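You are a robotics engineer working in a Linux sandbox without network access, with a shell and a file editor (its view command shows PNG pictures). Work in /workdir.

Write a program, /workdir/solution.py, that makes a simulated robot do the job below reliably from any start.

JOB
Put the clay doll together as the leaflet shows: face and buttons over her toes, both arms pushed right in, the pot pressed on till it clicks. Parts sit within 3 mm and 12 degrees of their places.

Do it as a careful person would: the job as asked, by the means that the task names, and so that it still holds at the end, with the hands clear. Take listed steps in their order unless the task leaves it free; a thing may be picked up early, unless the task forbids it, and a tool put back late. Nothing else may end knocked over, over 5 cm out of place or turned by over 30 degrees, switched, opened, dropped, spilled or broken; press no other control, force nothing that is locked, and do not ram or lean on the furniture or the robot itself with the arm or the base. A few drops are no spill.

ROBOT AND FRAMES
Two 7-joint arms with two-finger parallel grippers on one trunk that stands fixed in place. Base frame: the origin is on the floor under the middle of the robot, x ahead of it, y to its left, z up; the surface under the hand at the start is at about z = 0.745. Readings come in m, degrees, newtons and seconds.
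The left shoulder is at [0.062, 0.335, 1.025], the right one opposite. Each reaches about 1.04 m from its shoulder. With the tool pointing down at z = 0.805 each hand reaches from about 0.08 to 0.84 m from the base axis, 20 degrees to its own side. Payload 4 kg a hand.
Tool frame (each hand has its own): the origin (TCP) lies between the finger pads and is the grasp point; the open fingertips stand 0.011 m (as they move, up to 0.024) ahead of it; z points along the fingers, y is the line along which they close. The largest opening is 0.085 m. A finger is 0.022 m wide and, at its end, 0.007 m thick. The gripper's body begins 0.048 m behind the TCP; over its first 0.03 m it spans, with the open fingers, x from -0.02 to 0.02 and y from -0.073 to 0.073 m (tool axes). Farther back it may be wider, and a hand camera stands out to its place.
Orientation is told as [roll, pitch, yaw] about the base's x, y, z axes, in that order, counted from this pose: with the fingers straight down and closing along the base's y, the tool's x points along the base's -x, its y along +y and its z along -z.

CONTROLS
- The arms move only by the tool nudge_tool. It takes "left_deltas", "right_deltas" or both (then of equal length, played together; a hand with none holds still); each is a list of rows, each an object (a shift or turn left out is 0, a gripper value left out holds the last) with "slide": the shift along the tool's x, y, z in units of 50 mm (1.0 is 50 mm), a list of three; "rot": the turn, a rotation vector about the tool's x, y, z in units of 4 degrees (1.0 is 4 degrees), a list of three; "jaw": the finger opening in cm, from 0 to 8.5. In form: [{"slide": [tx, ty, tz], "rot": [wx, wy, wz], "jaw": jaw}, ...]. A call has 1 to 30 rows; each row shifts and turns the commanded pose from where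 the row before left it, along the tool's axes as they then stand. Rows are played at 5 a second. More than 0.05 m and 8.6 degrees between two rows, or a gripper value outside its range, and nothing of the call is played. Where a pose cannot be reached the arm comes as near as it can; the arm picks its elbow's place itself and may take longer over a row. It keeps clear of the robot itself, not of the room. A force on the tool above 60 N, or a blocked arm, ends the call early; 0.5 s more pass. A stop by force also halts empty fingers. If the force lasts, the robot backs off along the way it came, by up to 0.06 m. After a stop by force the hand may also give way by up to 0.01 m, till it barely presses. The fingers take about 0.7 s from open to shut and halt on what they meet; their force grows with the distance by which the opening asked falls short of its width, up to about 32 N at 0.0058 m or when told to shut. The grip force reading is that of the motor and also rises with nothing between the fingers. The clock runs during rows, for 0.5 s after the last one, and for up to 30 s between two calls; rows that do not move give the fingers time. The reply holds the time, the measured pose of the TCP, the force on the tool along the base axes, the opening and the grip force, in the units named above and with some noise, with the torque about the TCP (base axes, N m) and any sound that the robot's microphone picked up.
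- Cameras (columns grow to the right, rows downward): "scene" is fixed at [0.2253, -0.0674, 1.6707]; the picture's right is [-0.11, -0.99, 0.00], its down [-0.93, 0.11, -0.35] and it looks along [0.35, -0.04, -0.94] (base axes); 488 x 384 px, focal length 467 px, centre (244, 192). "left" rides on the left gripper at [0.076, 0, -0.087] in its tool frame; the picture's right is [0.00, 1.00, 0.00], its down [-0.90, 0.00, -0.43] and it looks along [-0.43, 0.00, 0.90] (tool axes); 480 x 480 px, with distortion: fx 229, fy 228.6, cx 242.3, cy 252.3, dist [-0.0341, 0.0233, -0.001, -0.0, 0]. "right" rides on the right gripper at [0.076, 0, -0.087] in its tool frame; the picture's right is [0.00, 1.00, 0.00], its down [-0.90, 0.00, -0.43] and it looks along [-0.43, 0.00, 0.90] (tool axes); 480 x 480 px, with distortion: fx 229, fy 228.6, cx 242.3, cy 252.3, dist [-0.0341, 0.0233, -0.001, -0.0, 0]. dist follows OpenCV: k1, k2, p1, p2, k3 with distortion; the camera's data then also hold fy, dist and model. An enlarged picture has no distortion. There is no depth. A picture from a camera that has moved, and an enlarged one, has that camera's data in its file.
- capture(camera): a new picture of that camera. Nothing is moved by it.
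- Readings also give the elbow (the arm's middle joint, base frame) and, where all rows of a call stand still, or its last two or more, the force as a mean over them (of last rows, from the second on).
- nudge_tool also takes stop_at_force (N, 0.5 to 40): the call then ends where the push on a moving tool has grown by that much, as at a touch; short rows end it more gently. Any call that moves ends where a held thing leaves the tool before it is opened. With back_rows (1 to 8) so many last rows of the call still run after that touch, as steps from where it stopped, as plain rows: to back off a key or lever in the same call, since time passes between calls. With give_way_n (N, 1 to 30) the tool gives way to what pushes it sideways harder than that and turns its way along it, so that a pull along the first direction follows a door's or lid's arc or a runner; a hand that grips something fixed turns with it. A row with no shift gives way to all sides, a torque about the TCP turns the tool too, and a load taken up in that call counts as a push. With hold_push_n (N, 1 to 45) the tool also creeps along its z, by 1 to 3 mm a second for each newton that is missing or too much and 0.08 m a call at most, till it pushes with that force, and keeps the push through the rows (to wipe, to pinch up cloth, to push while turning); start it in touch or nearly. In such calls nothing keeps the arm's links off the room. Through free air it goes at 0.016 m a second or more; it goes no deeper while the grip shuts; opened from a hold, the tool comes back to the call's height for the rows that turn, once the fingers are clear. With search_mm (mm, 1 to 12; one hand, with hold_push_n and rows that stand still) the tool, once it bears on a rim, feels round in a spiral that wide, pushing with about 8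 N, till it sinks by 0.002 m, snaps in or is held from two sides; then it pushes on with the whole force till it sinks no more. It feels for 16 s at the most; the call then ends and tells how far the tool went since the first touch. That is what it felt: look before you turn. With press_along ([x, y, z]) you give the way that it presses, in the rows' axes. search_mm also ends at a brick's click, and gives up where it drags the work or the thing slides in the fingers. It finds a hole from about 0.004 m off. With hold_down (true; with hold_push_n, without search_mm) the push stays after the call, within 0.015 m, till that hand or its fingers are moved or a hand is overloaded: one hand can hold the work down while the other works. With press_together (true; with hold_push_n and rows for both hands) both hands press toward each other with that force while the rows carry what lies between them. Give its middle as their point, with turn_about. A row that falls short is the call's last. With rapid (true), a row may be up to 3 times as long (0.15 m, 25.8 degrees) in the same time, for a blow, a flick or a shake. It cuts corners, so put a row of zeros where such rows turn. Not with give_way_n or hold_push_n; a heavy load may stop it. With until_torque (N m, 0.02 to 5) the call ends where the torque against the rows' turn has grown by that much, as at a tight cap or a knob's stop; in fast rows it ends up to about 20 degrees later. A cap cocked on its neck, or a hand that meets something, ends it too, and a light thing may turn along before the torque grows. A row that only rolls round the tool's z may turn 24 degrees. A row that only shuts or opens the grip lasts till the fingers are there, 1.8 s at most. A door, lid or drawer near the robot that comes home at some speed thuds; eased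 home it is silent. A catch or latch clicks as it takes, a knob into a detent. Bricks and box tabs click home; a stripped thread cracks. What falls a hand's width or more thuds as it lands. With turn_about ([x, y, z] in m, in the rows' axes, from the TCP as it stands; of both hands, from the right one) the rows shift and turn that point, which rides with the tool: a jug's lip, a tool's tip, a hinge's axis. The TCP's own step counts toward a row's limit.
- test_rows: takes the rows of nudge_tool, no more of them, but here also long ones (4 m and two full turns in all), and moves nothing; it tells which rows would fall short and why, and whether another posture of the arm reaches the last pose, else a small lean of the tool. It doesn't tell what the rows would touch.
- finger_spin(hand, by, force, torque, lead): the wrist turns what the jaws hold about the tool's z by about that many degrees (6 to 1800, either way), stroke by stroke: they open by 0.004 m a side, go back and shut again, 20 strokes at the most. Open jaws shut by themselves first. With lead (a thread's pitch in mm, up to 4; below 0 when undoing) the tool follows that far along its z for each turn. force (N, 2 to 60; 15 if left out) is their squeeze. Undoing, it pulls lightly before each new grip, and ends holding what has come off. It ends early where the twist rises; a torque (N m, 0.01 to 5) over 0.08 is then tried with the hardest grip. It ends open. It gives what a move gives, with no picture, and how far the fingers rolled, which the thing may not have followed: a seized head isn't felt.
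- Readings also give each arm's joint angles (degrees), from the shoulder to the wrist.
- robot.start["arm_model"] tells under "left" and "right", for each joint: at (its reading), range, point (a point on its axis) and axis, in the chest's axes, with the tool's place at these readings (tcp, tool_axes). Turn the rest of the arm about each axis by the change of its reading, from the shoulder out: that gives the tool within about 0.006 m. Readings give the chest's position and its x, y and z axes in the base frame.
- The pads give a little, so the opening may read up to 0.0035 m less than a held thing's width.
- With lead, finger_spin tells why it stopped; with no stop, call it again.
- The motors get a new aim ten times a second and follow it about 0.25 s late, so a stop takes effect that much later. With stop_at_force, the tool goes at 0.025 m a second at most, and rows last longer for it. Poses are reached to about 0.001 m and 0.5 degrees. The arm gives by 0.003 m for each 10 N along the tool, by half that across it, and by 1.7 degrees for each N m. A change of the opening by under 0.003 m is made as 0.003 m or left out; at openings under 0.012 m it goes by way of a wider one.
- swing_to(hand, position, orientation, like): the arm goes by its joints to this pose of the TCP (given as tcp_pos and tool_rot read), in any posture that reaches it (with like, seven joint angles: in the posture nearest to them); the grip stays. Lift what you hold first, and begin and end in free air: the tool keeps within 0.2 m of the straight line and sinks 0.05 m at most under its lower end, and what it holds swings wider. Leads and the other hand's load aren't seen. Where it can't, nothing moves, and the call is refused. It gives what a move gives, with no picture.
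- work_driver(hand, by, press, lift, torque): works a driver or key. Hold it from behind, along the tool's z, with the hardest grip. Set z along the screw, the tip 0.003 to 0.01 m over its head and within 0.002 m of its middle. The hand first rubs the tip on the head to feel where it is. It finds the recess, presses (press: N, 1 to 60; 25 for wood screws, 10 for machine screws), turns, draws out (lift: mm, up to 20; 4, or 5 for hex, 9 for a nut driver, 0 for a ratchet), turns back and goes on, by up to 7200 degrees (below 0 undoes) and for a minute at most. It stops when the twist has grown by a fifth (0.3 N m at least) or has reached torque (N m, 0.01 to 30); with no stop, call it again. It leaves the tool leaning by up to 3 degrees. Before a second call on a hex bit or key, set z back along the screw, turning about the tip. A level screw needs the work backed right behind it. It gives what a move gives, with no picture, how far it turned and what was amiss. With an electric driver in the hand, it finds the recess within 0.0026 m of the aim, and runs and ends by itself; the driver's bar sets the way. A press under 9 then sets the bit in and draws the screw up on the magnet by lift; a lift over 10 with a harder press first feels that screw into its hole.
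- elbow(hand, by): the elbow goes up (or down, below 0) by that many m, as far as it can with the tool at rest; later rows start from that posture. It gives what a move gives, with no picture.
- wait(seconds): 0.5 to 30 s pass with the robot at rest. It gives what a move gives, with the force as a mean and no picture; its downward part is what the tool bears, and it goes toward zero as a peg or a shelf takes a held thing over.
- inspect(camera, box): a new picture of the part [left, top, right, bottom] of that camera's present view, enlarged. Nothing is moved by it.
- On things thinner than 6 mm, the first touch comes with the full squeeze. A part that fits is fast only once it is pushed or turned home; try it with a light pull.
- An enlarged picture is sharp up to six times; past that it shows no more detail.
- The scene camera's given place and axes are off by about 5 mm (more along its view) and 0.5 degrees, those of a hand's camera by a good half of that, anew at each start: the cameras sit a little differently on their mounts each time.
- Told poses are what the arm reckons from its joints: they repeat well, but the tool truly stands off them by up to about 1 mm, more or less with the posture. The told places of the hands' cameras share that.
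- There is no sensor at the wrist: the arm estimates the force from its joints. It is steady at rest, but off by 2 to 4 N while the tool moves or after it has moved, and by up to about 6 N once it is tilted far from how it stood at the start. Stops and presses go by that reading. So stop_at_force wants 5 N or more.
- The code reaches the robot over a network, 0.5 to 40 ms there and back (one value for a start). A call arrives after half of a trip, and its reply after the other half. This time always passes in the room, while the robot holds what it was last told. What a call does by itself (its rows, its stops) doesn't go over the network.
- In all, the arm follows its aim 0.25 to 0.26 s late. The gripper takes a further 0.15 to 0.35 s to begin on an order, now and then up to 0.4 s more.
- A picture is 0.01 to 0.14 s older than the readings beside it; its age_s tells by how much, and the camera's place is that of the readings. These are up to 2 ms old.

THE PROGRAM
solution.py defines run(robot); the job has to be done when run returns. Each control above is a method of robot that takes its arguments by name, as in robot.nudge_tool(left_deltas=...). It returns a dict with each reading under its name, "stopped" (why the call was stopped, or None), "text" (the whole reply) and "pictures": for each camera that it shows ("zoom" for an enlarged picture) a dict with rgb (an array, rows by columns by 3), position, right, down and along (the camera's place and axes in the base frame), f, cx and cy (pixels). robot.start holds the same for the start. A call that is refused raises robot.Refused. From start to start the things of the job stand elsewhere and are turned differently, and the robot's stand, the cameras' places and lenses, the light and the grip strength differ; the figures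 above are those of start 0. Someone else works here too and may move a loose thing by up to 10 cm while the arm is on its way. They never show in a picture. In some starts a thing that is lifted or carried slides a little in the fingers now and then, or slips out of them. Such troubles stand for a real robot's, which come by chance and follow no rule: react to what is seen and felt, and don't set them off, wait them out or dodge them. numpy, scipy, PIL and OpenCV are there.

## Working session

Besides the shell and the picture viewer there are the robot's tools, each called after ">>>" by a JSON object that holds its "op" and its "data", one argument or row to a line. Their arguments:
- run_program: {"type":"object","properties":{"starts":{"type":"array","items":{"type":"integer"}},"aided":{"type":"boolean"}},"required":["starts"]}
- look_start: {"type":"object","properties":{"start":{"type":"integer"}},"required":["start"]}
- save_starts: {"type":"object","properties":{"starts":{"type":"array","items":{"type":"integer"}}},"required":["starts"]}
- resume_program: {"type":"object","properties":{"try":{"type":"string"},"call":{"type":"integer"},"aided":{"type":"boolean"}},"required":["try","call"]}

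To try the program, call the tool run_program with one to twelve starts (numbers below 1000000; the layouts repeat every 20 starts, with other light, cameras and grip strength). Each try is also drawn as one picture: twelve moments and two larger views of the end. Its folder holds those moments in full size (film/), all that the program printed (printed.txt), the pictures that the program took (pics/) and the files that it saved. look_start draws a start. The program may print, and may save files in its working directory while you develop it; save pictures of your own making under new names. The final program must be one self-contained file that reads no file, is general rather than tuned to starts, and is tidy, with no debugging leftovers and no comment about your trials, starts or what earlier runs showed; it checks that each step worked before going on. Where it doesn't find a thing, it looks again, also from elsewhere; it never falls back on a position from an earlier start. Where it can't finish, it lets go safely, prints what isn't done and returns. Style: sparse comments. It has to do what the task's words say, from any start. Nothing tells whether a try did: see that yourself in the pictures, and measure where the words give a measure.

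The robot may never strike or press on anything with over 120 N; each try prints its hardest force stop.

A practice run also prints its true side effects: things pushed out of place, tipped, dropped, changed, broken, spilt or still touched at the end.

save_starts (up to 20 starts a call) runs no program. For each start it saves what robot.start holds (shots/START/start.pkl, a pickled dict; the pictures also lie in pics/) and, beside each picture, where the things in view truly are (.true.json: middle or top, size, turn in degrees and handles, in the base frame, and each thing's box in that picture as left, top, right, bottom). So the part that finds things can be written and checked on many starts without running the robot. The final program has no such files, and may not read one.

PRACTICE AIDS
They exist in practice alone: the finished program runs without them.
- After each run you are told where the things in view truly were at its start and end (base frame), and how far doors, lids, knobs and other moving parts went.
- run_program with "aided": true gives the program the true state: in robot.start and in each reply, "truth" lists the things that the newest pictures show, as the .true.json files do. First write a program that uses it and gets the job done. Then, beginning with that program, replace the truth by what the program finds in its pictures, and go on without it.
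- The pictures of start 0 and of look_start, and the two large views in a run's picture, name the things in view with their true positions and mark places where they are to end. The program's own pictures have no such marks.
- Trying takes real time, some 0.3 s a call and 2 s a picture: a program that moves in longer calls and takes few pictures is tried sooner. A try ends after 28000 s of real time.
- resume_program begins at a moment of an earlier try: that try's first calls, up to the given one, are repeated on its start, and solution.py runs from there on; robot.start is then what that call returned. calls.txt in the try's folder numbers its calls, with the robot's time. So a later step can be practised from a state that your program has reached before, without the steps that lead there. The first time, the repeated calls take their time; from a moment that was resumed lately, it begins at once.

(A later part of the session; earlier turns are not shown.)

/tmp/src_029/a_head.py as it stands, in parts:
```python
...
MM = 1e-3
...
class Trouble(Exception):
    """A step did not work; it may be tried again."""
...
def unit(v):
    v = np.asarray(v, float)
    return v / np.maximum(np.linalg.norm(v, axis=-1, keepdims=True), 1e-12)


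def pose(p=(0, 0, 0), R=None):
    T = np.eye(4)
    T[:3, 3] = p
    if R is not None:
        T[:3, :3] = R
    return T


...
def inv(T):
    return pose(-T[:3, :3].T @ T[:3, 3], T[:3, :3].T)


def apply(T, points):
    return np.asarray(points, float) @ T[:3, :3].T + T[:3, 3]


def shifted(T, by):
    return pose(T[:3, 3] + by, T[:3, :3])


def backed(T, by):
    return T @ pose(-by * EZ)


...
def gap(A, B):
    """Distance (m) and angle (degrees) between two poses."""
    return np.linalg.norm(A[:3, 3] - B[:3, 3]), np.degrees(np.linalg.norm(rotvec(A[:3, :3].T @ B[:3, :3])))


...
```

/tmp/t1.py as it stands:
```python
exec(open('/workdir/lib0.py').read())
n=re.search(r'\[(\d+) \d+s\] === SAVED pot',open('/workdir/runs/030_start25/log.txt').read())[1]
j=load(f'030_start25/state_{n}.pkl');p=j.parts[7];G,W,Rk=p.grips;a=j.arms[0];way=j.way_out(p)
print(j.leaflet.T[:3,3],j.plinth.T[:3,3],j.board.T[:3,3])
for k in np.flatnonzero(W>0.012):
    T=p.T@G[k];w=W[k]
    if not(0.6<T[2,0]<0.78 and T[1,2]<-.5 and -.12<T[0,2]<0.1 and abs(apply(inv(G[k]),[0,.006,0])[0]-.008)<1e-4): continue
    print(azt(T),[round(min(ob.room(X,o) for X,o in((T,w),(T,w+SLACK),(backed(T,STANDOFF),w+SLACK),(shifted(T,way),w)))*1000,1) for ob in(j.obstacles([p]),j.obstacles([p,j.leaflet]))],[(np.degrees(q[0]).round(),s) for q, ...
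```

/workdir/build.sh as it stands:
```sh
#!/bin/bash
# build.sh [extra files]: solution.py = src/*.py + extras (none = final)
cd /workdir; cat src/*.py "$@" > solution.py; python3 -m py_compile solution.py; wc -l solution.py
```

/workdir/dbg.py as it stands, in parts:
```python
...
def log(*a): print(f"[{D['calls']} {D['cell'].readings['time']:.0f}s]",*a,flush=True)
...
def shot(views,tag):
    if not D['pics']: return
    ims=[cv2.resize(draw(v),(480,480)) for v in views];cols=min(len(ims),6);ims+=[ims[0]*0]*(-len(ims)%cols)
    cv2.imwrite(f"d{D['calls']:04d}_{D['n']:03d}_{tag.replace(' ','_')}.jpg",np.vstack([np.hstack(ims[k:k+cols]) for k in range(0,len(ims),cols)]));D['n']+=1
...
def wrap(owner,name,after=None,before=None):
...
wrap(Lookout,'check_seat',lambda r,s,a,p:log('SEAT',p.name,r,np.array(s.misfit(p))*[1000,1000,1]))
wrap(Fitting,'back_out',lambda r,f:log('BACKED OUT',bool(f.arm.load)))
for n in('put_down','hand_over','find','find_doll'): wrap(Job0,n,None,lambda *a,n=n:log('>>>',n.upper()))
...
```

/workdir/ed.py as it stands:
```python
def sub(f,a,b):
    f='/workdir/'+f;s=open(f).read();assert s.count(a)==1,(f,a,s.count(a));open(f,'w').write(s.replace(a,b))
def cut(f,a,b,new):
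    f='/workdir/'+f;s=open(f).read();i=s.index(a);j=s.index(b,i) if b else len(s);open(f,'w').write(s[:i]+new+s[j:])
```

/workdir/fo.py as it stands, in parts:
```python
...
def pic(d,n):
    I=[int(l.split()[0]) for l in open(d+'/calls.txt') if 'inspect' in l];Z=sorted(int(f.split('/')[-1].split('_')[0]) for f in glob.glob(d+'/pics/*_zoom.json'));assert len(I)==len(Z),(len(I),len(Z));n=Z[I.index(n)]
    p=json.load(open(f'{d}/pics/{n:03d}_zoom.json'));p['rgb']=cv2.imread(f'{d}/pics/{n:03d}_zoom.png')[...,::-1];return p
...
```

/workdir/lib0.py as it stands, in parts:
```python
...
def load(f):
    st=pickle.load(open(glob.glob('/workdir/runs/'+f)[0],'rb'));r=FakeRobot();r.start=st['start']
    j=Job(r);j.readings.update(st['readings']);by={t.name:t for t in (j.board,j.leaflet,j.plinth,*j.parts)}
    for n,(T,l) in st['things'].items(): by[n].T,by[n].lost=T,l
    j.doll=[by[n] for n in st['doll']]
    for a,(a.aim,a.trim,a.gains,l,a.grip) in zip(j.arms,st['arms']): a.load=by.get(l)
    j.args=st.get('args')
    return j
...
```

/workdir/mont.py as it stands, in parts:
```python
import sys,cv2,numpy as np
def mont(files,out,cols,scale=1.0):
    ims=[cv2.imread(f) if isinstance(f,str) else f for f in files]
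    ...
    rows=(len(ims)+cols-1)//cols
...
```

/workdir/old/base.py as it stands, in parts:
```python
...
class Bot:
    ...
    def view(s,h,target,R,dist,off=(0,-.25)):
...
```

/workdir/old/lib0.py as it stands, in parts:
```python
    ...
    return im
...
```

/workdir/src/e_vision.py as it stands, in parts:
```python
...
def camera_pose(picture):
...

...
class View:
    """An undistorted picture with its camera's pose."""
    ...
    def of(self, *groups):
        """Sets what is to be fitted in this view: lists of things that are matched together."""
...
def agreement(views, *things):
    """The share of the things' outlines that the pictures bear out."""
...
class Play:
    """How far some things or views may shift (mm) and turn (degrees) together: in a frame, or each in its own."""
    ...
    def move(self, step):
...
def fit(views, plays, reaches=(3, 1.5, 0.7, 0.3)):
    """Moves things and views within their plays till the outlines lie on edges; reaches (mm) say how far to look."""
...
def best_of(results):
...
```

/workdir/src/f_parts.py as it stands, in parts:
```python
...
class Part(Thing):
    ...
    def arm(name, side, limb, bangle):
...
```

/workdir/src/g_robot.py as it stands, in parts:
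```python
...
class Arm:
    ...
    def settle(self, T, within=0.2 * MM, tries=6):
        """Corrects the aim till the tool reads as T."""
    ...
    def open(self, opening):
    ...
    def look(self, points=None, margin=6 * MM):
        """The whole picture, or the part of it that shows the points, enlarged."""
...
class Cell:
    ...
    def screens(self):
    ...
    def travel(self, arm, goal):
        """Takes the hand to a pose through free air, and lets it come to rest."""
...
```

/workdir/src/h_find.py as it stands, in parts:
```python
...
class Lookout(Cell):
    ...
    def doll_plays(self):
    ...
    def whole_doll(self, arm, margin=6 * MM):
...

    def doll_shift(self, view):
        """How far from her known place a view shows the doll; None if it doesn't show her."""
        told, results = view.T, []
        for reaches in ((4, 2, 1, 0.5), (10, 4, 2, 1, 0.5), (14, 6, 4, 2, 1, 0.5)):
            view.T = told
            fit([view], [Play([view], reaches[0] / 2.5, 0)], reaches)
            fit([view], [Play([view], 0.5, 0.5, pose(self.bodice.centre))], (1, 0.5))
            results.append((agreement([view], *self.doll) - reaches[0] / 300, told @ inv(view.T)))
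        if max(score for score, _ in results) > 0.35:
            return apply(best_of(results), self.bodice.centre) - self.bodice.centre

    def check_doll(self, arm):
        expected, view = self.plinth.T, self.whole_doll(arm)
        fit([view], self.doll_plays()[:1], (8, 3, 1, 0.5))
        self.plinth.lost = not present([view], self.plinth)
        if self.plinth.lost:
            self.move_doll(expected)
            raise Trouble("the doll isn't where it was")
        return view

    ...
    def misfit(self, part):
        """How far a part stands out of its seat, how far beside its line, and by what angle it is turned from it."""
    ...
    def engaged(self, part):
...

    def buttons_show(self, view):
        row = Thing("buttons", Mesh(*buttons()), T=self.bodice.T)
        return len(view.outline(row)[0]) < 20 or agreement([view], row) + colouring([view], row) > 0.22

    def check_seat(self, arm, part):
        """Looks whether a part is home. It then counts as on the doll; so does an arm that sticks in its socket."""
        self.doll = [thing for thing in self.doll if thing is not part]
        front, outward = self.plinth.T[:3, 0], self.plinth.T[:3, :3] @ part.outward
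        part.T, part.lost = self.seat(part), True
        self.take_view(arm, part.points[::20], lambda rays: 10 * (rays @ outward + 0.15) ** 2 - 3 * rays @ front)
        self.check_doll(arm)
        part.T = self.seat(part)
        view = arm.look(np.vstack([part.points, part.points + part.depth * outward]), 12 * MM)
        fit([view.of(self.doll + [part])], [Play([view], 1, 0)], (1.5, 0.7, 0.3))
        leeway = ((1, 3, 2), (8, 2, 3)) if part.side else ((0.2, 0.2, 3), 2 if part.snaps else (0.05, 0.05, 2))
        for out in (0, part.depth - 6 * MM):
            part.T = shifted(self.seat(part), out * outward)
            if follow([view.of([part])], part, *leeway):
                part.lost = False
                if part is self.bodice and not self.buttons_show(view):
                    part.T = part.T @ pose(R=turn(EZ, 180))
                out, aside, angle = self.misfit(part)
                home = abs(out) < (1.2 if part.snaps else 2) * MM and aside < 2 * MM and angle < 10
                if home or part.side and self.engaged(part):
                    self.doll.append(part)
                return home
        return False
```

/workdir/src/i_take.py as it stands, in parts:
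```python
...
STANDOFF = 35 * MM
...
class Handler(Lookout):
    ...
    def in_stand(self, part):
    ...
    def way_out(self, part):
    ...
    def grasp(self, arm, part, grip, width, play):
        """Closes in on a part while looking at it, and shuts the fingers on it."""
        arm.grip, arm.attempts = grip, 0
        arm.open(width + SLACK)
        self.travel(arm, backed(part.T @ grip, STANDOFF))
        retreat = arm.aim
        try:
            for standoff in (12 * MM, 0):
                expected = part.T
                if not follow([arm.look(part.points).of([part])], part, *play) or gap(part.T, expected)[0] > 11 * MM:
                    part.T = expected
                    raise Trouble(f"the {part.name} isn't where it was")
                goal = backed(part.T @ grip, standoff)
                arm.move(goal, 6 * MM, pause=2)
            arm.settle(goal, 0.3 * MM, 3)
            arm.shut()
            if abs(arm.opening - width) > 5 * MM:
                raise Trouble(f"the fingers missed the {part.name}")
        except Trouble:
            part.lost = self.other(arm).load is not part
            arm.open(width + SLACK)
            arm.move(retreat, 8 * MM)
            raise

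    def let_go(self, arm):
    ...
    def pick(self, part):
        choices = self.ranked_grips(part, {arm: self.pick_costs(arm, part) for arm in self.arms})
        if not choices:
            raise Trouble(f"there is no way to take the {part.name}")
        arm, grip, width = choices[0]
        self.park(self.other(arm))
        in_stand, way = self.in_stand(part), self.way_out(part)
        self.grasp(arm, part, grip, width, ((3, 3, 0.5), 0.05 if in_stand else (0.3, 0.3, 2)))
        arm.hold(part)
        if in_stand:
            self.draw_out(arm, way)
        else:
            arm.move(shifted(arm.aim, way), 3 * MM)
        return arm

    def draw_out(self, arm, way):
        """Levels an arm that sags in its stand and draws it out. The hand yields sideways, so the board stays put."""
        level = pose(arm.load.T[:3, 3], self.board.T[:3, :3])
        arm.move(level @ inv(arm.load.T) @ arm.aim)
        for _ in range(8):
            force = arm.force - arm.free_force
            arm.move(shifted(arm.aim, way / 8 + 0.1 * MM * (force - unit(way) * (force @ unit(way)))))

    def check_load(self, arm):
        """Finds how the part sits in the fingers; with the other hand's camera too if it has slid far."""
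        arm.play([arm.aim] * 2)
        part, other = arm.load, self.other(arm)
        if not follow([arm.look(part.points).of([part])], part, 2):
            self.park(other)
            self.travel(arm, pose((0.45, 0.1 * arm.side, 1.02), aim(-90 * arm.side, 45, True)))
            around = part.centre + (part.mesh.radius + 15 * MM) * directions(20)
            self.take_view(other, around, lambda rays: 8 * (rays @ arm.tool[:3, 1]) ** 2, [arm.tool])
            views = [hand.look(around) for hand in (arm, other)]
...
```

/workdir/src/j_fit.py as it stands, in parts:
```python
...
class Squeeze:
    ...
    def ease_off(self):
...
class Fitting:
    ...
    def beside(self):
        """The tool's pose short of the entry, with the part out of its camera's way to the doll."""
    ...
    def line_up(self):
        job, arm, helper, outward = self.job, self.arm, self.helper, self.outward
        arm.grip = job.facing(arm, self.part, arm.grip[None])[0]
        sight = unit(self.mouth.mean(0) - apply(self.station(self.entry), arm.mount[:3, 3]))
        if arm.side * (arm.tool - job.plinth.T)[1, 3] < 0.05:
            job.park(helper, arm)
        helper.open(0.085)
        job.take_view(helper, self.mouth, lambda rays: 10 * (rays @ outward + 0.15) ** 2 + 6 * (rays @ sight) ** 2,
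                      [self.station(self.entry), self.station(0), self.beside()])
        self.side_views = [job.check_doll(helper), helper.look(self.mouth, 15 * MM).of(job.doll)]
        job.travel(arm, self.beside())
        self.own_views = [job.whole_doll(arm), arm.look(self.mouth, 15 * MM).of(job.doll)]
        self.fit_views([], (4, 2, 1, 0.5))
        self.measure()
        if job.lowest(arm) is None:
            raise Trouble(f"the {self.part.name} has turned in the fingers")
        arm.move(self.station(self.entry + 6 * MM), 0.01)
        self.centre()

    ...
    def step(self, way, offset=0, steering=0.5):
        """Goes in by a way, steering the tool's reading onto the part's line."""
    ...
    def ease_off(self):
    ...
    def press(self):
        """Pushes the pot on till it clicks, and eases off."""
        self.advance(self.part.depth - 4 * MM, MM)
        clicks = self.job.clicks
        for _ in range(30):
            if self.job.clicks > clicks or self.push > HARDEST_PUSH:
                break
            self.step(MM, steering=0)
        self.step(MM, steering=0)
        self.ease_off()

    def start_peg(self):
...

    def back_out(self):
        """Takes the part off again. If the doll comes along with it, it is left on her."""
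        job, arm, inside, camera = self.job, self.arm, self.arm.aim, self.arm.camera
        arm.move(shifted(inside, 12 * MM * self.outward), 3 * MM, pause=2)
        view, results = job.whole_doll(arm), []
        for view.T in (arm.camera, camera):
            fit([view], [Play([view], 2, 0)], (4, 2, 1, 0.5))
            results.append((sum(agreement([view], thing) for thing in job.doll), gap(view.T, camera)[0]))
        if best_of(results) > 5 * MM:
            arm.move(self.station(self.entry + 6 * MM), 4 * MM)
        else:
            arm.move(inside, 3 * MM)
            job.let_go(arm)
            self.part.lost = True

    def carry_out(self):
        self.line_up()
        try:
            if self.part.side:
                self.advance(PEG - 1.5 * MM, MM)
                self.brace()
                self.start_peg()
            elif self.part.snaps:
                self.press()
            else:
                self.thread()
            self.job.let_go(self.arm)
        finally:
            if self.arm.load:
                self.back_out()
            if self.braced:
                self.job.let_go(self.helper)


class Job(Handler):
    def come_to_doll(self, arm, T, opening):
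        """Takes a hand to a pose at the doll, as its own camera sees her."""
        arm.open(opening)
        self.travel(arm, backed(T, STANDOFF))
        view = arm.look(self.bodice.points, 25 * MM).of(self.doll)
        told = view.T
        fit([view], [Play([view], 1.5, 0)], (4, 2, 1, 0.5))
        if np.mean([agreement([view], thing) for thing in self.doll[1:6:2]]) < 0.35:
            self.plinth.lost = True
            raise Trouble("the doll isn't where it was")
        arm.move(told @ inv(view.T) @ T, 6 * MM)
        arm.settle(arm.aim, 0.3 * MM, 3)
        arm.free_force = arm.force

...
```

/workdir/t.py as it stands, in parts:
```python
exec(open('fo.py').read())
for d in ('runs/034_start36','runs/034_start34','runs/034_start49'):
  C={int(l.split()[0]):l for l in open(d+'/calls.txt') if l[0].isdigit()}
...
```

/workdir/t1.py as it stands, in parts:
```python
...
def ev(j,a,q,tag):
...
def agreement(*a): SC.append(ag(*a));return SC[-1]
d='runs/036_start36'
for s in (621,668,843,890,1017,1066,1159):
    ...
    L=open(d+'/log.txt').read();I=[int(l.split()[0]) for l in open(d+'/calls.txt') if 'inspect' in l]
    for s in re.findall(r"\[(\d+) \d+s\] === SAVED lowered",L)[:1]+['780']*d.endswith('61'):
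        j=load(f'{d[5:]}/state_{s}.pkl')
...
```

```bash
cd /workdir && cat > e1.py <<'E'
from ed import *
v,f,g,h,i,j=('src/'+x+'.py' for x in 'e_vision f_parts g_robot h_find i_take j_fit'.split())
cut(h,"    def doll_shift(","    def check_doll(",'''    def doll_shift(self, view):
        """How far from her known place a view shows the doll; None if it doesn't show her."""
        told, middle, results = view.T, self.plinth.centre, []
        for reaches in ((4, 2, 1, 0.5), (12, 5, 2, 1, 0.5)):
            view.T = told
            fit([view], [Play([view], reaches[0] / 2.5, 0)], reaches)
            fit([view], [Play([view], 0.5, 0.5, pose(middle))], (1, 0.5))
            results.append((agreement([view], *self.doll) - reaches[0] / 300, apply(told @ inv(view.T), middle) - middle))
        return best_of(results + [(0.37, None)])

''')
sub(h,'''                out, aside, angle = self.misfit(part)
                home = abs(out) < (1.2 if part.snaps else 2) * MM and aside < 2 * MM and angle < 10
''','''                home = self.is_home(part)
''')
sub(h,'''    def buttons_show(''','''    def is_home(self, part):
        out, _, angle = self.misfit(part)
        if part.side:
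            return self.engaged(part) and out < 1.2 * MM and angle < 10
        return self.engaged(part) and out < 2.5 * MM and angle < 10 and (part.fast or not part.snaps)

    def buttons_show(''')
sub(i,'''        in_stand, way = self.in_stand(part), self.way_out(part)
''','''        in_stand, on_doll, way = self.in_stand(part), self.engaged(part), self.way_out(part)
''')
sub(i,'''            self.draw_out(arm, way)
        else:
            arm.move(shifted(arm.aim, way), 3 * MM)
        return arm
''','''            self.draw_out(arm, way)
        elif not on_doll:
            arm.move(shifted(arm.aim, way), 3 * MM)
        elif not self.take_off(arm, way):
            raise Trouble(f"the {part.name} is fast on the doll")
        return arm

    def take_off(self, arm, way):
        """Draws the held part off the doll. If she comes along with it, it is left on her and the answer is False."""
        part, inside = arm.load, arm.aim
        before = self.doll_shift(self.whole_doll(arm))
        arm.move(shifted(inside, 12 * MM * unit(way)), 3 * MM, pause=2)
        after = self.doll_shift(self.whole_doll(arm))
        part.fast = part.snaps if before is None else after is None or np.linalg.norm(after - before) > 5 * MM
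        if part.fast:
            arm.move(inside, 3 * MM)
            self.let_go(arm)
            part.lost = True
        else:
            arm.move(shifted(inside, way), 4 * MM)
        return not part.fast
''')
cut(j,"    def back_out(self):","    def carry_out(","")
sub(j,'''                self.back_out()
''','''                self.job.take_off(self.arm, max(self.entry + 6 * MM - self.out, 12 * MM) * self.outward)
''')
sub(j,'''        self.step(MM, steering=0)
        self.ease_off()
''','''        self.step(MM, steering=0)
        self.ease_off()
        self.part.fast = self.job.clicks > clicks
''')
cut(j,'''        view = arm.look(self.bodice.points, 25 * MM)''','''        arm.settle(arm.aim, 0.3''','''        shift = self.doll_shift(arm.look(self.bodice.points, 25 * MM).of(self.doll))
        if shift is None:
            self.plinth.lost = True
            raise Trouble("the doll isn't where it was")
        for standoff in (STANDOFF - 5 * MM, 0):
            arm.move(backed(shifted(T, shift), standoff), 6 * MM)
''')
sub(j,'''        job.travel(arm, self.beside())
''','''        job.travel(arm, self.beside())
        shift = job.doll_shift(job.whole_doll(arm))
        if shift is not None and np.linalg.norm(shift) > 3 * MM:
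            for member in job.doll + self.side_views:
                member.T = shifted(member.T, shift)
''')
sub('dbg.py',"wrap(Fitting,'back_out',lambda r,f:log('BACKED OUT',bool(f.arm.load)))","wrap(Handler,'take_off',lambda r,*a:log('TAKEN OFF',r));wrap(Lookout,'doll_shift',lambda r,s,v:(log('  shift',r if r is None else r*1000),r is None and shot([v],'shift')))")
E
python3 e1.py; ./build.sh dbg.py
```

```text
2180 solution.py
```

```bash
cd /workdir && sed -i 's/gap(part.T, expected)\[0\] > 11 \* MM/gap(part.T, expected)[0] > 13 * MM/' src/i_take.py && ./build.sh dbg.py && python3 -m pyflakes solution.py 2>/dev/null | head
```

```text
2180 solution.py
```

>>> {"op": "run_program", "data": {
  "starts": [36,61,64,65,66,68,69],
  "aided": true
}}

```text
start 36: the program ran to its end; ended at 1292 s after 817 calls; force stops 0; side effects: none; picture: runs/037_start36/film.png
truly, at the start (base frame, m): doll skirt middle [0.528, -0.01, 0.788], turned -90.0 degrees; doll belt middle [0.423, 0.07, 0.767], turned -90.0 degrees; doll bodice middle [0.528, 0.07, 0.779], turned -90.0 degrees; doll necklace middle [0.423, -0.01, 0.766], turned -90.0 degrees; doll head middle [0.444, -0.269, 0.773], turned -127.0 degrees; head pad middle [0.423, -0.34, 0.766], turned -90.0 degrees; raised arm middle [0.528, -0.314, 0.83], turned -90.0 degrees; lowered arm middle [0.52, -0.353, 0.789], turned -90.0 degrees; doll pot middle [0.592, -0.244, 0.767], turned -46.0 degrees; doll plinth middle [0.478, -0.135, 0.835], turned -90.0 degrees; doll board middle [0.478, -0.135, 0.778], turned -90.0 degrees; doll leaflet middle [0.749, -0.099, 0.878], turned -96.0 degrees; orange t-shirt middle [0.621, 0.304, 0.777], its own corners (two of the hem, then the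 upper outer ends) [[0.542, 0.3, 0.746], [0.614, 0.308, 0.746], [0.67, 0.206, 0.746], [0.566, 0.381, 0.746]], the middle of its top edge [0.705, 0.282, 0.75], 20% lying open
truly, at the end (base frame, m): doll skirt middle [0.476, -0.135, 0.794], turned -90.0 degrees; doll belt middle [0.476, -0.135, 0.823], turned -90.0 degrees; doll bodice middle [0.476, -0.135, 0.843], turned -90.0 degrees; doll necklace middle [0.476, -0.135, 0.862], turned -90.0 degrees; doll head middle [0.481, -0.135, 0.883], turned -90.0 degrees; head pad middle [0.476, -0.135, 0.903], turned -90.0 degrees; raised arm middle [0.476, -0.107, 0.876], turned -89.0 degrees; lowered arm middle [0.468, -0.161, 0.835], turned -90.0 degrees; doll pot middle [0.477, -0.135, 0.92], turned 33.0 degrees; orange t-shirt middle [0.621, 0.304, 0.777], its own corners (two of the hem, then the upper outer ends) [[0.542, 0.3, 0.746], [0.614, 0.308, 0.746], [0.67, 0.206, 0.746], [0.566, 0.381, 0.746]], the middle of its top edge [0.705, 0.282, 0.75], 20% lying open; doll plinth middle [0.477, -0.135, 0.835], turned -90.0 degrees; doll board middle [0.478, -0.135, 0.778], turned -90.0 degrees
the doll isn't where it was. | the doll isn't where it was. | the doll isn't where it was. | the doll isn't where it was. | Not done: pressing the arms right in (the doll isn't where it was). 2164s cpu 200s 391MB

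start 61: the program ran to its end; ended at 1141 s after 782 calls; force stops 0; side effects: none; picture: runs/037_start61/film.png
truly, at the start (base frame, m): doll skirt middle [0.628, 0.09, 0.788], turned -90.0 degrees; doll belt middle [0.523, 0.17, 0.767], turned -90.0 degrees; doll bodice middle [0.628, 0.17, 0.779], turned -90.0 degrees; doll necklace middle [0.523, 0.09, 0.766], turned -90.0 degrees; doll head middle [0.727, 0.021, 0.761], turned -47.0 degrees; head pad middle [0.523, -0.24, 0.766], turned -90.0 degrees; raised arm middle [0.628, -0.214, 0.83], turned -90.0 degrees; lowered arm middle [0.62, -0.253, 0.789], turned -90.0 degrees; doll pot middle [0.647, -0.138, 0.767], turned -77.0 degrees; doll plinth middle [0.578, -0.035, 0.835], turned -90.0 degrees; doll board middle [0.578, -0.035, 0.778], turned -90.0 degrees
truly, at the end (base frame, m): doll skirt middle [0.578, -0.038, 0.794], turned -90.0 degrees; doll belt middle [0.578, -0.038, 0.823], turned -90.0 degrees; doll bodice middle [0.578, -0.038, 0.843], turned -90.0 degrees; doll necklace middle [0.578, -0.038, 0.862], turned -90.0 degrees; doll head middle [0.583, -0.038, 0.883], turned -90.0 degrees; head pad middle [0.578, -0.038, 0.903], turned -91.0 degrees; raised arm middle [0.579, -0.015, 0.877], turned -93.0 degrees; lowered arm middle [0.57, -0.06, 0.835], turned -88.0 degrees; doll pot middle [0.578, -0.038, 0.92], turned -18.0 degrees; orange t-shirt middle [0.721, 0.404, 0.777], its own corners (two of the hem, then the upper outer ends) [[0.642, 0.4, 0.746], [0.714, 0.408, 0.746], [0.77, 0.306, 0.746], [0.666, 0.481, 0.746]], the middle of its top edge [0.805, 0.382, 0.75], 20% lying open; doll plinth middle [0.578, -0.038, 0.835], turned -90.0 degrees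; doll board middle [0.578, -0.035, 0.778], turned -90.0 degrees
The doll is together. 1972s cpu 144s 347MB

start 64: the program ran to its end; ended at 1117 s after 764 calls; force stops 0; side effects: none; picture: runs/037_start64/film.png
truly, at the start (base frame, m): doll skirt middle [0.578, 0.09, 0.788], turned -90.0 degrees; doll belt middle [0.473, 0.17, 0.767], turned -90.0 degrees; doll bodice middle [0.578, 0.17, 0.779], turned -90.0 degrees; doll necklace middle [0.473, 0.09, 0.766], turned -90.0 degrees; doll head middle [0.635, -0.11, 0.772], turned 95.0 degrees; head pad middle [0.473, -0.24, 0.766], turned -90.0 degrees; raised arm middle [0.578, -0.214, 0.83], turned -90.0 degrees; lowered arm middle [0.57, -0.253, 0.789], turned -90.0 degrees; doll pot middle [0.514, -0.132, 0.767], turned -101.0 degrees; doll plinth middle [0.528, -0.035, 0.835], turned -90.0 degrees; doll board middle [0.528, -0.035, 0.778], turned -90.0 degrees; doll leaflet middle [0.801, 0.032, 0.878], turned -95.0 degrees; orange t-shirt middle [0.671, 0.405, 0.777], its own corners (two of the hem, then the upper outer ends) [[0.592, 0.4, 0.746], [0.664, 0.408, 0.746], [0.72, 0.306, 0.746], [0.616, 0.482, 0.746]], the middle of its top edge [0.755, 0.382, 0.75], 20% lying open
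truly, at the end (base frame, m): doll skirt middle [0.53, -0.035, 0.794], turned -91.0 degrees; doll belt middle [0.53, -0.035, 0.823], turned -91.0 degrees; doll bodice middle [0.53, -0.035, 0.843], turned -91.0 degrees; doll necklace middle [0.53, -0.035, 0.862], turned -91.0 degrees; doll head middle [0.535, -0.035, 0.883], turned -91.0 degrees; head pad middle [0.53, -0.035, 0.903], turned -90.0 degrees; raised arm middle [0.532, -0.012, 0.876], turned -93.0 degrees; lowered arm middle [0.522, -0.058, 0.835], turned -88.0 degrees; doll pot middle [0.53, -0.035, 0.92], turned -109.0 degrees; orange t-shirt middle [0.671, 0.405, 0.777], its own corners (two of the hem, then the upper outer ends) [[0.592, 0.4, 0.746], [0.664, 0.408, 0.746], [0.72, 0.306, 0.746], [0.616, 0.482, 0.746]], the middle of its top edge [0.755, 0.382, 0.75], 20% lying open; doll plinth middle [0.53, -0.035, 0.835], turned -90.0 degrees; doll board middle [0.528, -0.035, 0.778], turned -90.0 degrees
The doll is together. 1946s cpu 142s 353MB

start 65: the program ran to its end; ended at 1180 s after 784 calls; force stops 0; side effects: none; picture: runs/037_start65/film.png
truly, at the start (base frame, m): doll skirt middle [0.678, 0.04, 0.788], turned -90.0 degrees; doll belt middle [0.573, 0.12, 0.767], turned -90.0 degrees; doll bodice middle [0.678, 0.12, 0.779], turned -90.0 degrees; doll necklace middle [0.573, 0.04, 0.766], turned -90.0 degrees; doll head middle [0.713, -0.119, 0.772], turned -14.0 degrees; head pad middle [0.573, -0.29, 0.766], turned -90.0 degrees; raised arm middle [0.678, -0.264, 0.83], turned -90.0 degrees; lowered arm middle [0.67, -0.303, 0.789], turned -90.0 degrees; doll pot middle [0.565, -0.183, 0.767], turned 25.0 degrees; doll plinth middle [0.628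, -0.085, 0.835], turned -90.0 degrees; orange t-shirt middle [0.771, 0.355, 0.777], its own corners (two of the hem, then the upper outer ends) [[0.692, 0.35, 0.746], [0.764, 0.358, 0.746], [0.82, 0.256, 0.746], [0.716, 0.432, 0.746]], the middle of its top edge [0.855, 0.332, 0.75], 20% lying open; doll board middle [0.628, -0.085, 0.778], turned -90.0 degrees
truly, at the end (base frame, m): doll skirt middle [0.633, -0.086, 0.794], turned -89.0 degrees; doll belt middle [0.632, -0.086, 0.823], turned -91.0 degrees; doll bodice middle [0.632, -0.086, 0.843], turned -91.0 degrees; doll necklace middle [0.632, -0.086, 0.862], turned -91.0 degrees; doll head middle [0.637, -0.086, 0.883], turned -91.0 degrees; raised arm middle [0.634, -0.063, 0.876], turned -90.0 degrees; lowered arm middle [0.624, -0.108, 0.835], turned -89.0 degrees; doll pot middle [0.633, -0.086, 0.92], turned 47.0 degrees; orange t-shirt middle [0.771, 0.355, 0.777], its own corners (two of the hem, then the upper outer ends) [[0.692, 0.35, 0.746], [0.764, 0.358, 0.746], [0.82, 0.256, 0.746], [0.716, 0.432, 0.746]], the middle of its top edge [0.855, 0.332, 0.75], 20% lying open; doll plinth middle [0.633, -0.086, 0.835], turned -88.0 degrees; doll board middle [0.628, -0.085, 0.778], turned -90.0 degrees
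the pot isn't where it was. | The doll is together. 2113s cpu 161s 350MB

start 66: the program ran to its end; ended at 1177 s after 790 calls; force stops 0; side effects: none; picture: runs/037_start66/film.png
truly, at the start (base frame, m): doll skirt middle [0.578, 0.04, 0.788], turned -90.0 degrees; doll belt middle [0.473, 0.12, 0.767], turned -90.0 degrees; doll bodice middle [0.578, 0.12, 0.779], turned -90.0 degrees; doll necklace middle [0.473, 0.04, 0.766], turned -90.0 degrees; doll head middle [0.639, -0.145, 0.772], turned 9.0 degrees; head pad middle [0.473, -0.29, 0.766], turned -90.0 degrees; raised arm middle [0.578, -0.264, 0.83], turned -90.0 degrees; lowered arm middle [0.57, -0.303, 0.789], turned -90.0 degrees; doll pot middle [0.479, -0.181, 0.767], turned 6.0 degrees; doll plinth middle [0.528, -0.085, 0.835], turned -90.0 degrees; doll board middle [0.528, -0.085, 0.778], turned -90.0 degrees; doll leaflet middle [0.802, -0.137, 0.878], turned -96.0 degrees; orange t-shirt middle [0.671, 0.355, 0.777], its own corners (two of the hem, then the upper outer ends) [[0.592, 0.35, 0.746], [0.664, 0.358, 0.746], [0.72, 0.256, 0.746], [0.616, 0.432, 0.746]], the middle of its top edge [0.755, 0.332, 0.75], 20% lying open
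truly, at the end (base frame, m): doll skirt middle [0.531, -0.087, 0.794], turned -89.0 degrees; doll belt middle [0.531, -0.087, 0.823], turned -89.0 degrees; doll bodice middle [0.531, -0.087, 0.843], turned -89.0 degrees; doll necklace middle [0.531, -0.087, 0.862], turned -89.0 degrees; doll head middle [0.536, -0.087, 0.883], turned -89.0 degrees; raised arm middle [0.532, -0.064, 0.876], turned -91.0 degrees; lowered arm middle [0.523, -0.109, 0.835], turned -91.0 degrees; doll pot middle [0.531, -0.087, 0.92], turned -42.0 degrees; orange t-shirt middle [0.671, 0.355, 0.777], its own corners (two of the hem, then the upper outer ends) [[0.592, 0.35, 0.746], [0.664, 0.358, 0.746], [0.72, 0.256, 0.746], [0.616, 0.432, 0.746]], the middle of its top edge [0.755, 0.332, 0.75], 20% lying open; doll plinth middle [0.531, -0.087, 0.835], turned -89.0 degrees; doll board middle [0.528, -0.085, 0.778], turned -90.0 degrees
the pot isn't where it was. | The doll is together. 2006s cpu 149s 351MB

start 68: the program ran to its end; ended at 1080 s after 766 calls; force stops 0; side effects: none; picture: runs/037_start68/film.png
truly, at the start (base frame, m): doll skirt middle [0.528, 0.09, 0.788], turned -90.0 degrees; doll belt middle [0.423, 0.17, 0.767], turned -90.0 degrees; doll bodice middle [0.528, 0.17, 0.779], turned -90.0 degrees; doll necklace middle [0.423, 0.09, 0.766], turned -90.0 degrees; doll head middle [0.277, 0.059, 0.761], turned 50.0 degrees; head pad middle [0.423, -0.24, 0.766], turned -90.0 degrees; raised arm middle [0.528, -0.214, 0.83], turned -90.0 degrees; lowered arm middle [0.52, -0.253, 0.789], turned -90.0 degrees; doll pot middle [0.579, -0.105, 0.767], turned -142.0 degrees; orange t-shirt middle [0.621, 0.405, 0.777], its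 own corners (two of the hem, then the upper outer ends) [[0.542, 0.4, 0.746], [0.614, 0.408, 0.746], [0.67, 0.306, 0.746], [0.566, 0.482, 0.746]], the middle of its top edge [0.705, 0.382, 0.75], 20% lying open; doll plinth middle [0.478, -0.035, 0.835], turned -90.0 degrees; doll board middle [0.478, -0.035, 0.778], turned -90.0 degrees; doll leaflet middle [0.724, -0.041, 0.878], turned -88.0 degrees
truly, at the end (base frame, m): doll skirt middle [0.478, -0.036, 0.794], turned -89.0 degrees; doll belt middle [0.478, -0.037, 0.823], turned -90.0 degrees; doll bodice middle [0.477, -0.037, 0.843], turned -90.0 degrees; doll necklace middle [0.477, -0.037, 0.862], turned -90.0 degrees; doll head middle [0.482, -0.037, 0.883], turned -90.0 degrees; head pad middle [0.477, -0.037, 0.903], turned -89.0 degrees; raised arm middle [0.479, -0.014, 0.877], turned -92.0 degrees; lowered arm middle [0.469, -0.059, 0.835], turned -86.0 degrees; doll pot middle [0.477, -0.037, 0.92], turned -150.0 degrees; orange t-shirt middle [0.621, 0.405, 0.777], its own corners (two of the hem, then the upper outer ends) [[0.542, 0.4, 0.746], [0.614, 0.408, 0.746], [0.67, 0.306, 0.746], [0.566, 0.482, 0.746]], the middle of its top edge [0.705, 0.382, 0.75], 20% lying open; doll plinth middle [0.477, -0.037, 0.835], turned -89.0 degrees; doll board middle [0.478, -0.035, 0.778], turned -90.0 degrees; doll leaflet middle [0.724, -0.041, 0.878], turned -88.0 degrees
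The doll is together. 1881s cpu 147s 345MB

start 69: the program ran to its end; ended at 1128 s after 766 calls; force stops 0; side effects: none; picture: runs/037_start69/film.png
truly, at the start (base frame, m): doll skirt middle [0.628, 0.14, 0.788], turned -90.0 degrees; doll belt middle [0.523, 0.22, 0.767], turned -90.0 degrees; doll bodice middle [0.628, 0.22, 0.779], turned -90.0 degrees; doll necklace middle [0.523, 0.14, 0.766], turned -90.0 degrees; doll head middle [0.693, 0.02, 0.772], turned 86.0 degrees; head pad middle [0.523, -0.19, 0.766], turned -90.0 degrees; raised arm middle [0.628, -0.164, 0.83], turned -90.0 degrees; lowered arm middle [0.62, -0.203, 0.789], turned -90.0 degrees; doll pot middle [0.654, -0.115, 0.767], turned -36.0 degrees; doll plinth middle [0.578, 0.015, 0.835], turned -90.0 degrees; doll board middle [0.578, 0.015, 0.778], turned -90.0 degrees; orange t-shirt middle [0.721, 0.455, 0.777], its own corners (two of the hem, then the upper outer ends) [[0.642, 0.45, 0.746], [0.714, 0.458, 0.746], [0.77, 0.356, 0.746], [0.666, 0.532, 0.746]], the middle of its top edge [0.805, 0.432, 0.75], 20% lying open; doll leaflet middle [0.852, 0.022, 0.878], turned -94.0 degrees
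truly, at the end (base frame, m): doll skirt middle [0.581, 0.015, 0.794], turned -87.0 degrees; doll belt middle [0.582, 0.015, 0.823], turned -87.0 degrees; doll bodice middle [0.581, 0.015, 0.843], turned -87.0 degrees; doll necklace middle [0.581, 0.015, 0.862], turned -87.0 degrees; doll head middle [0.586, 0.015, 0.883], turned -87.0 degrees; raised arm middle [0.581, 0.038, 0.876], turned -90.0 degrees; lowered arm middle [0.575, -0.008, 0.835], turned -86.0 degrees; doll pot middle [0.581, 0.015, 0.92], turned -52.0 degrees; doll plinth middle [0.581, 0.015, 0.835], turned -87.0 degrees; orange t-shirt middle [0.721, 0.455, 0.777], its own corners (two of the hem, then the upper outer ends) [[0.642, 0.45, 0.746], [0.714, 0.458, 0.746], [0.77, 0.356, 0.746], [0.666, 0.532, 0.746]], the middle of its top edge [0.805, 0.432, 0.75], 20% lying open; doll board middle [0.578, 0.015, 0.778], turned -90.0 degrees
The doll is together. 1990s cpu 138s 358MB
```

```bash
cd /workdir; ./tb 037_start36 8 8 1 | cut -c1-190; ./py mont.py /tmp/a.png 3 1 $(ls runs/037_start36/*shift.jpg | tail -3); grep -c 'shift None' runs/037*/log.txt
```

```text
[517 801s] GRASP pot right az 9 tilt 12 axis [0. 1. 0.] centre in tool [-5.19 0. 16.68]
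[521 809s] travel right [585.69 -245.4 819.65] az 9 tilt 12 cam 0.2 [7. 38. -3. 100. 4. 30. -3.] [-15. 3. -23. -1. 28. 4. -24.] [0.]
[522 809s] present 0.85 0.78 pot [591.52 -244.96 755.27] [0.09 -0.13 -170.47] d[-0.45 -0.93 0.77] yaw 44.0 tilt 0
[524 810s] present 0.92 0.71 pot [591.58 -245.19 755.06] [0.08 -0.08 -170.35] d[-0.4 -1.17 0.56] yaw 44.0 tilt 0
[529 817s] shut 0.0293 [-0.2 0.1 0.5]
[532 820s] present 0.90 0.71 pot [591.91 -245.35 778.9] [0.02 0.16 -170.25] d[-0.12 -1.35 -0.6] yaw 44.0 tilt 0
[534 828s] travel left [517.82 -65.2 935.99] az -120 tilt 65 cam -0.9 [15. 59. 1. 66. -62. 88. -52.] [-14. 4. -32. -1. 24. -13. -11.] [0.]
[535 828s] ABSENT 0.33 0.83 plinth [480.07 -135.89 759.21] [-0.07 0.02 2.25] d[3.1 -0.79 4.21] yaw 0.0 tilt 0
[535 828s] TROUBLE in carry_out : the doll isn't where it was
[537 836s] travel left [450. 270. 1040.] az -75 tilt 20 cam 0.3 [-11. 10. -5. 100. -20. 68. 88.] [-22. 2. -26. -1. 6. -2. -6.] [0.]
[540 842s] travel right [450. -407.26 1040.] az 75 tilt 20 cam 0.3 [-47. 17. -28. 93. -13. 74. 100.] [3. -0. 4. 0. -1. 0. 1.] [0.]
[540 842s] >>> FIND_DOLL
[544 849s] travel left [396.93 -88.19 898.9] az -30 tilt 25 cam -0.4 [41. 30. -23. 106. 47. 32. 113.] [-5. 1. -8. 0. 6. 3. -5.] [0.02]
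[547 849s] present 0.56 0.87 plinth [476.99 -134.56 754.64] [-0.07 0.04 0.92] d[0.04 0.54 -0.36] yaw 0.0 tilt 0
[549 855s] present 0.93 0.82 pot [450.81 -405.08 1008.71] [7.62 -0.52 -13.74] d[-0.7 -0.66 -0.9] yaw 109.0 tilt 8
[554 870s] travel left [516.59 -65.62 936.13] az -120 tilt 65 cam -0.9 [14. 59. 0. 66. -61. 88. -53.] [-14. 4. -31. -0. 23. -13. -11.] [0.]
[555 870s] present 0.38 0.83 plinth [479.98 -135.86 759.54] [-0.08 0.03 2.33] d[3.02 -0.75 4.54] yaw 0.0 tilt 0
runs/037_start36/log.txt:4
runs/037_start61/log.txt:0
runs/037_start64/log.txt:0
runs/037_start65/log.txt:0
runs/037_start66/log.txt:0
runs/037_start68/log.txt:0
runs/037_start69/log.txt:0
```

View /tmp/a.png

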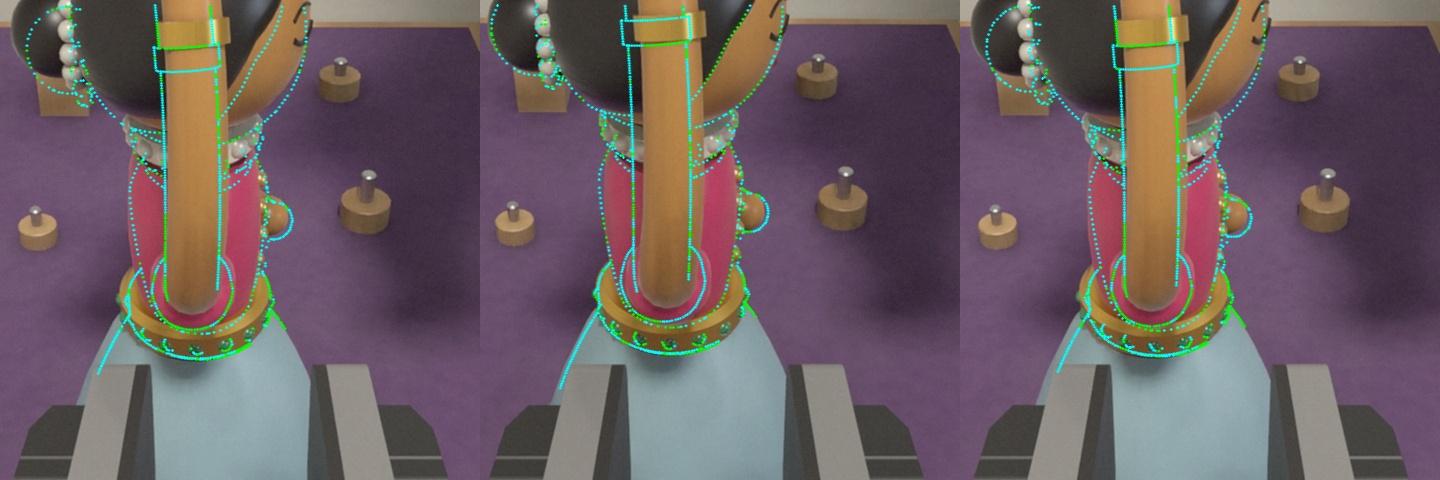

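```bash
cd /workdir && grep -E 'shift|TROUBLE' runs/037_start36/log.txt | cut -c1-80; cat > e1.py <<'E'
from ed import *
v,f,g,h,i,j=('src/'+x+'.py' for x in 'e_vision f_parts g_robot h_find i_take j_fit'.split())
cut(h,"        for reaches in ((4, 2, 1, 0.5), (12","        return best_of(results + [(0.37",'''        for reach, depth in ((4, 0), (12, 0), (12, -7), (12, 7)):
            view.T = shifted(told, depth * MM * unit(middle - told[:3, 3]))
            fit([view], [Play([view], reach / 2.5, 0)], (reach, reach / 2.5, 2))
            fit([view], [Play([view], 1.5, 0.7, pose(middle))], (2, 1, 1, 0.5))
            results.append((agreement([view], *self.doll) - reach / 300, apply(told @ inv(view.T), middle) - middle))
''')
sub(h,'''        fit([view], self.doll_plays()[:1], (8, 3, 1, 0.5))
''','''        fit([view], self.doll_plays()[:1], (8, 3, 1))
        fit([view], [self.doll_plays()[0], Play([view], 0, 0.3, pose(self.plinth.centre))], (1.5, 1, 0.5))
''')
E
python3 e1.py; cat > t2.py <<'E'
s=open('t1.py').read();exec(s[:s.index("d='runs/036")])
d='runs/037_start36';L=open(d+'/log.txt').read();s0=re.findall(r"\[(\d+) \d+s\] === SAVED lowered",L)[0]
for c in re.findall(r"\[(\d+) \d+s\]   shift None",L):
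    j=load(f'037_start36/state_{s0}.pkl');j.readings['left_opening']=.02;ev(j,j.arms[0],pic(d,int(c)),c)
for r,c in (('037_start36',535),('034_start36',565),('034_start36',582)):
    j=load(f'{r}/state_{c}.pkl');j.plinth.lost=False;a=j.arms[0];q=pic('runs/'+r,c);j.whole_doll=lambda a:View(q,camera_pose(q)@a.trim,a.gains,j.screens()).of(j.doll)
    v=j.check_doll(a);print(ag([v],j.plinth),gap(v.T,camera_pose(q)@a.trim))
exec(s[s.index("d='runs/036"):])
E
./py t2.py | awk 'NR<22 || NR%3==0'
```

```text
[95 162s]   shift [ 2.83 -0.97  4.31]
[172 275s]   shift [ 3.48 -0.23  4.26]
[241 369s]   shift [ 2.86 -0.39  3.11]
[317 479s]   shift [ 4.77 -0.56  2.08]
[414 638s]   shift [0.08 1.1  0.86]
[481 742s]   shift [-2.67  0.9  -4.71]
[535 828s] TROUBLE in carry_out : the doll isn't where it was
[558 874s]   shift [-3.4   0.4  -5.37]
[625 978s]   shift [2.94 0.3  3.43]
[654 1013s]   shift [-3.14 -1.23 -4.18]
[717 1104s]   shift [-1.57 -1.18 -0.92]
[745 1143s]   shift [6.57 1.94 7.19]
[780 1198s]   shift None
[791 1223s]   shift None
[803 1252s]   shift None
[815 1281s]   shift None
780 left [6.53 2.81 6.74] [0.71 0.38 0.72]
791 left [6.4  2.4  6.91] [0.41 0.4  0.7 ]
803 left [6.39 2.09 6.9 ] [0.38 0.36 0.55]
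815 left [6.32 1.77 7.02] [0.37 0.36 0.71]
0.43312101910828027 (np.float64(0.000603085582464422), np.float64(0.5710340438013415))
0.7341040462427746 (np.float64(0.0015458995086452133), np.float64(0.5943156823726783))
0.6954022988505747 (np.float64(0.0015301328354565661), np.float64(0.5834715082826936))
621 brace right [-4.8  -2.78 -6.32] [0.75 0.35 0.75]
621    back left [ 0.18 -1.05 -0.06] [0.75 0.75 0.29]
668 brace right [-4.97 -3.74 -6.5 ] [0.79 0.35 0.81]
668    back left [ 0.18 -0.87 -0.36] [0.73 0.75 0.3 ]
843 brace left [5.5  1.79 6.93] [0.71 0.71 0.71]
843    back right [0.05 0.87 0.15] [0.69 0.57 0.52]
890 brace left [7.05 4.71 7.51] [0.68 0.67 0.71]
890    back right [0.34 1.16 0.49] [0.81 0.54 0.44]
1017 brace left [6.74 3.42 7.65] [0.74 0.74 0.75]
1017    back right [-0.46  0.27 -0.12] [0.73 0.44 0.39]
1066 brace left [6.2  3.33 7.24] [0.75 0.74 0.75]
1066    back right [-0.28  1.15  0.18] [0.75 0.35 0.42]
1159 brace left [6.87 3.03 6.98] [0.71 0.71 0.69]
1159    back right None [0.34 0.27 0.25]
034_start34 left [-0.43 -0.37 -0.43] [0.64 0.63 0.63]
034_start45 right [-0.72 -0.53 -1.47] [0.7  0.72 0.69]
034_start51 left [-0.89 -1.3   0.63] [0.66 0.65 0.65]
034_start53 right [-0.93 -0.01 -0.6 ] [0.74 0.75 0.74]
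036_start61 left [1.97 0.09 2.53] [0.6  0.38 0.59]
036_start62 left [-0.24  0.84 -0.97] [0.7  0.69 0.68]
036_start63 right [-0.16  0.02 -0.31] [0.75 0.76 0.73]
036_start70 left [0.34 0.48 0.66] [0.68 0.67 0.66]
```

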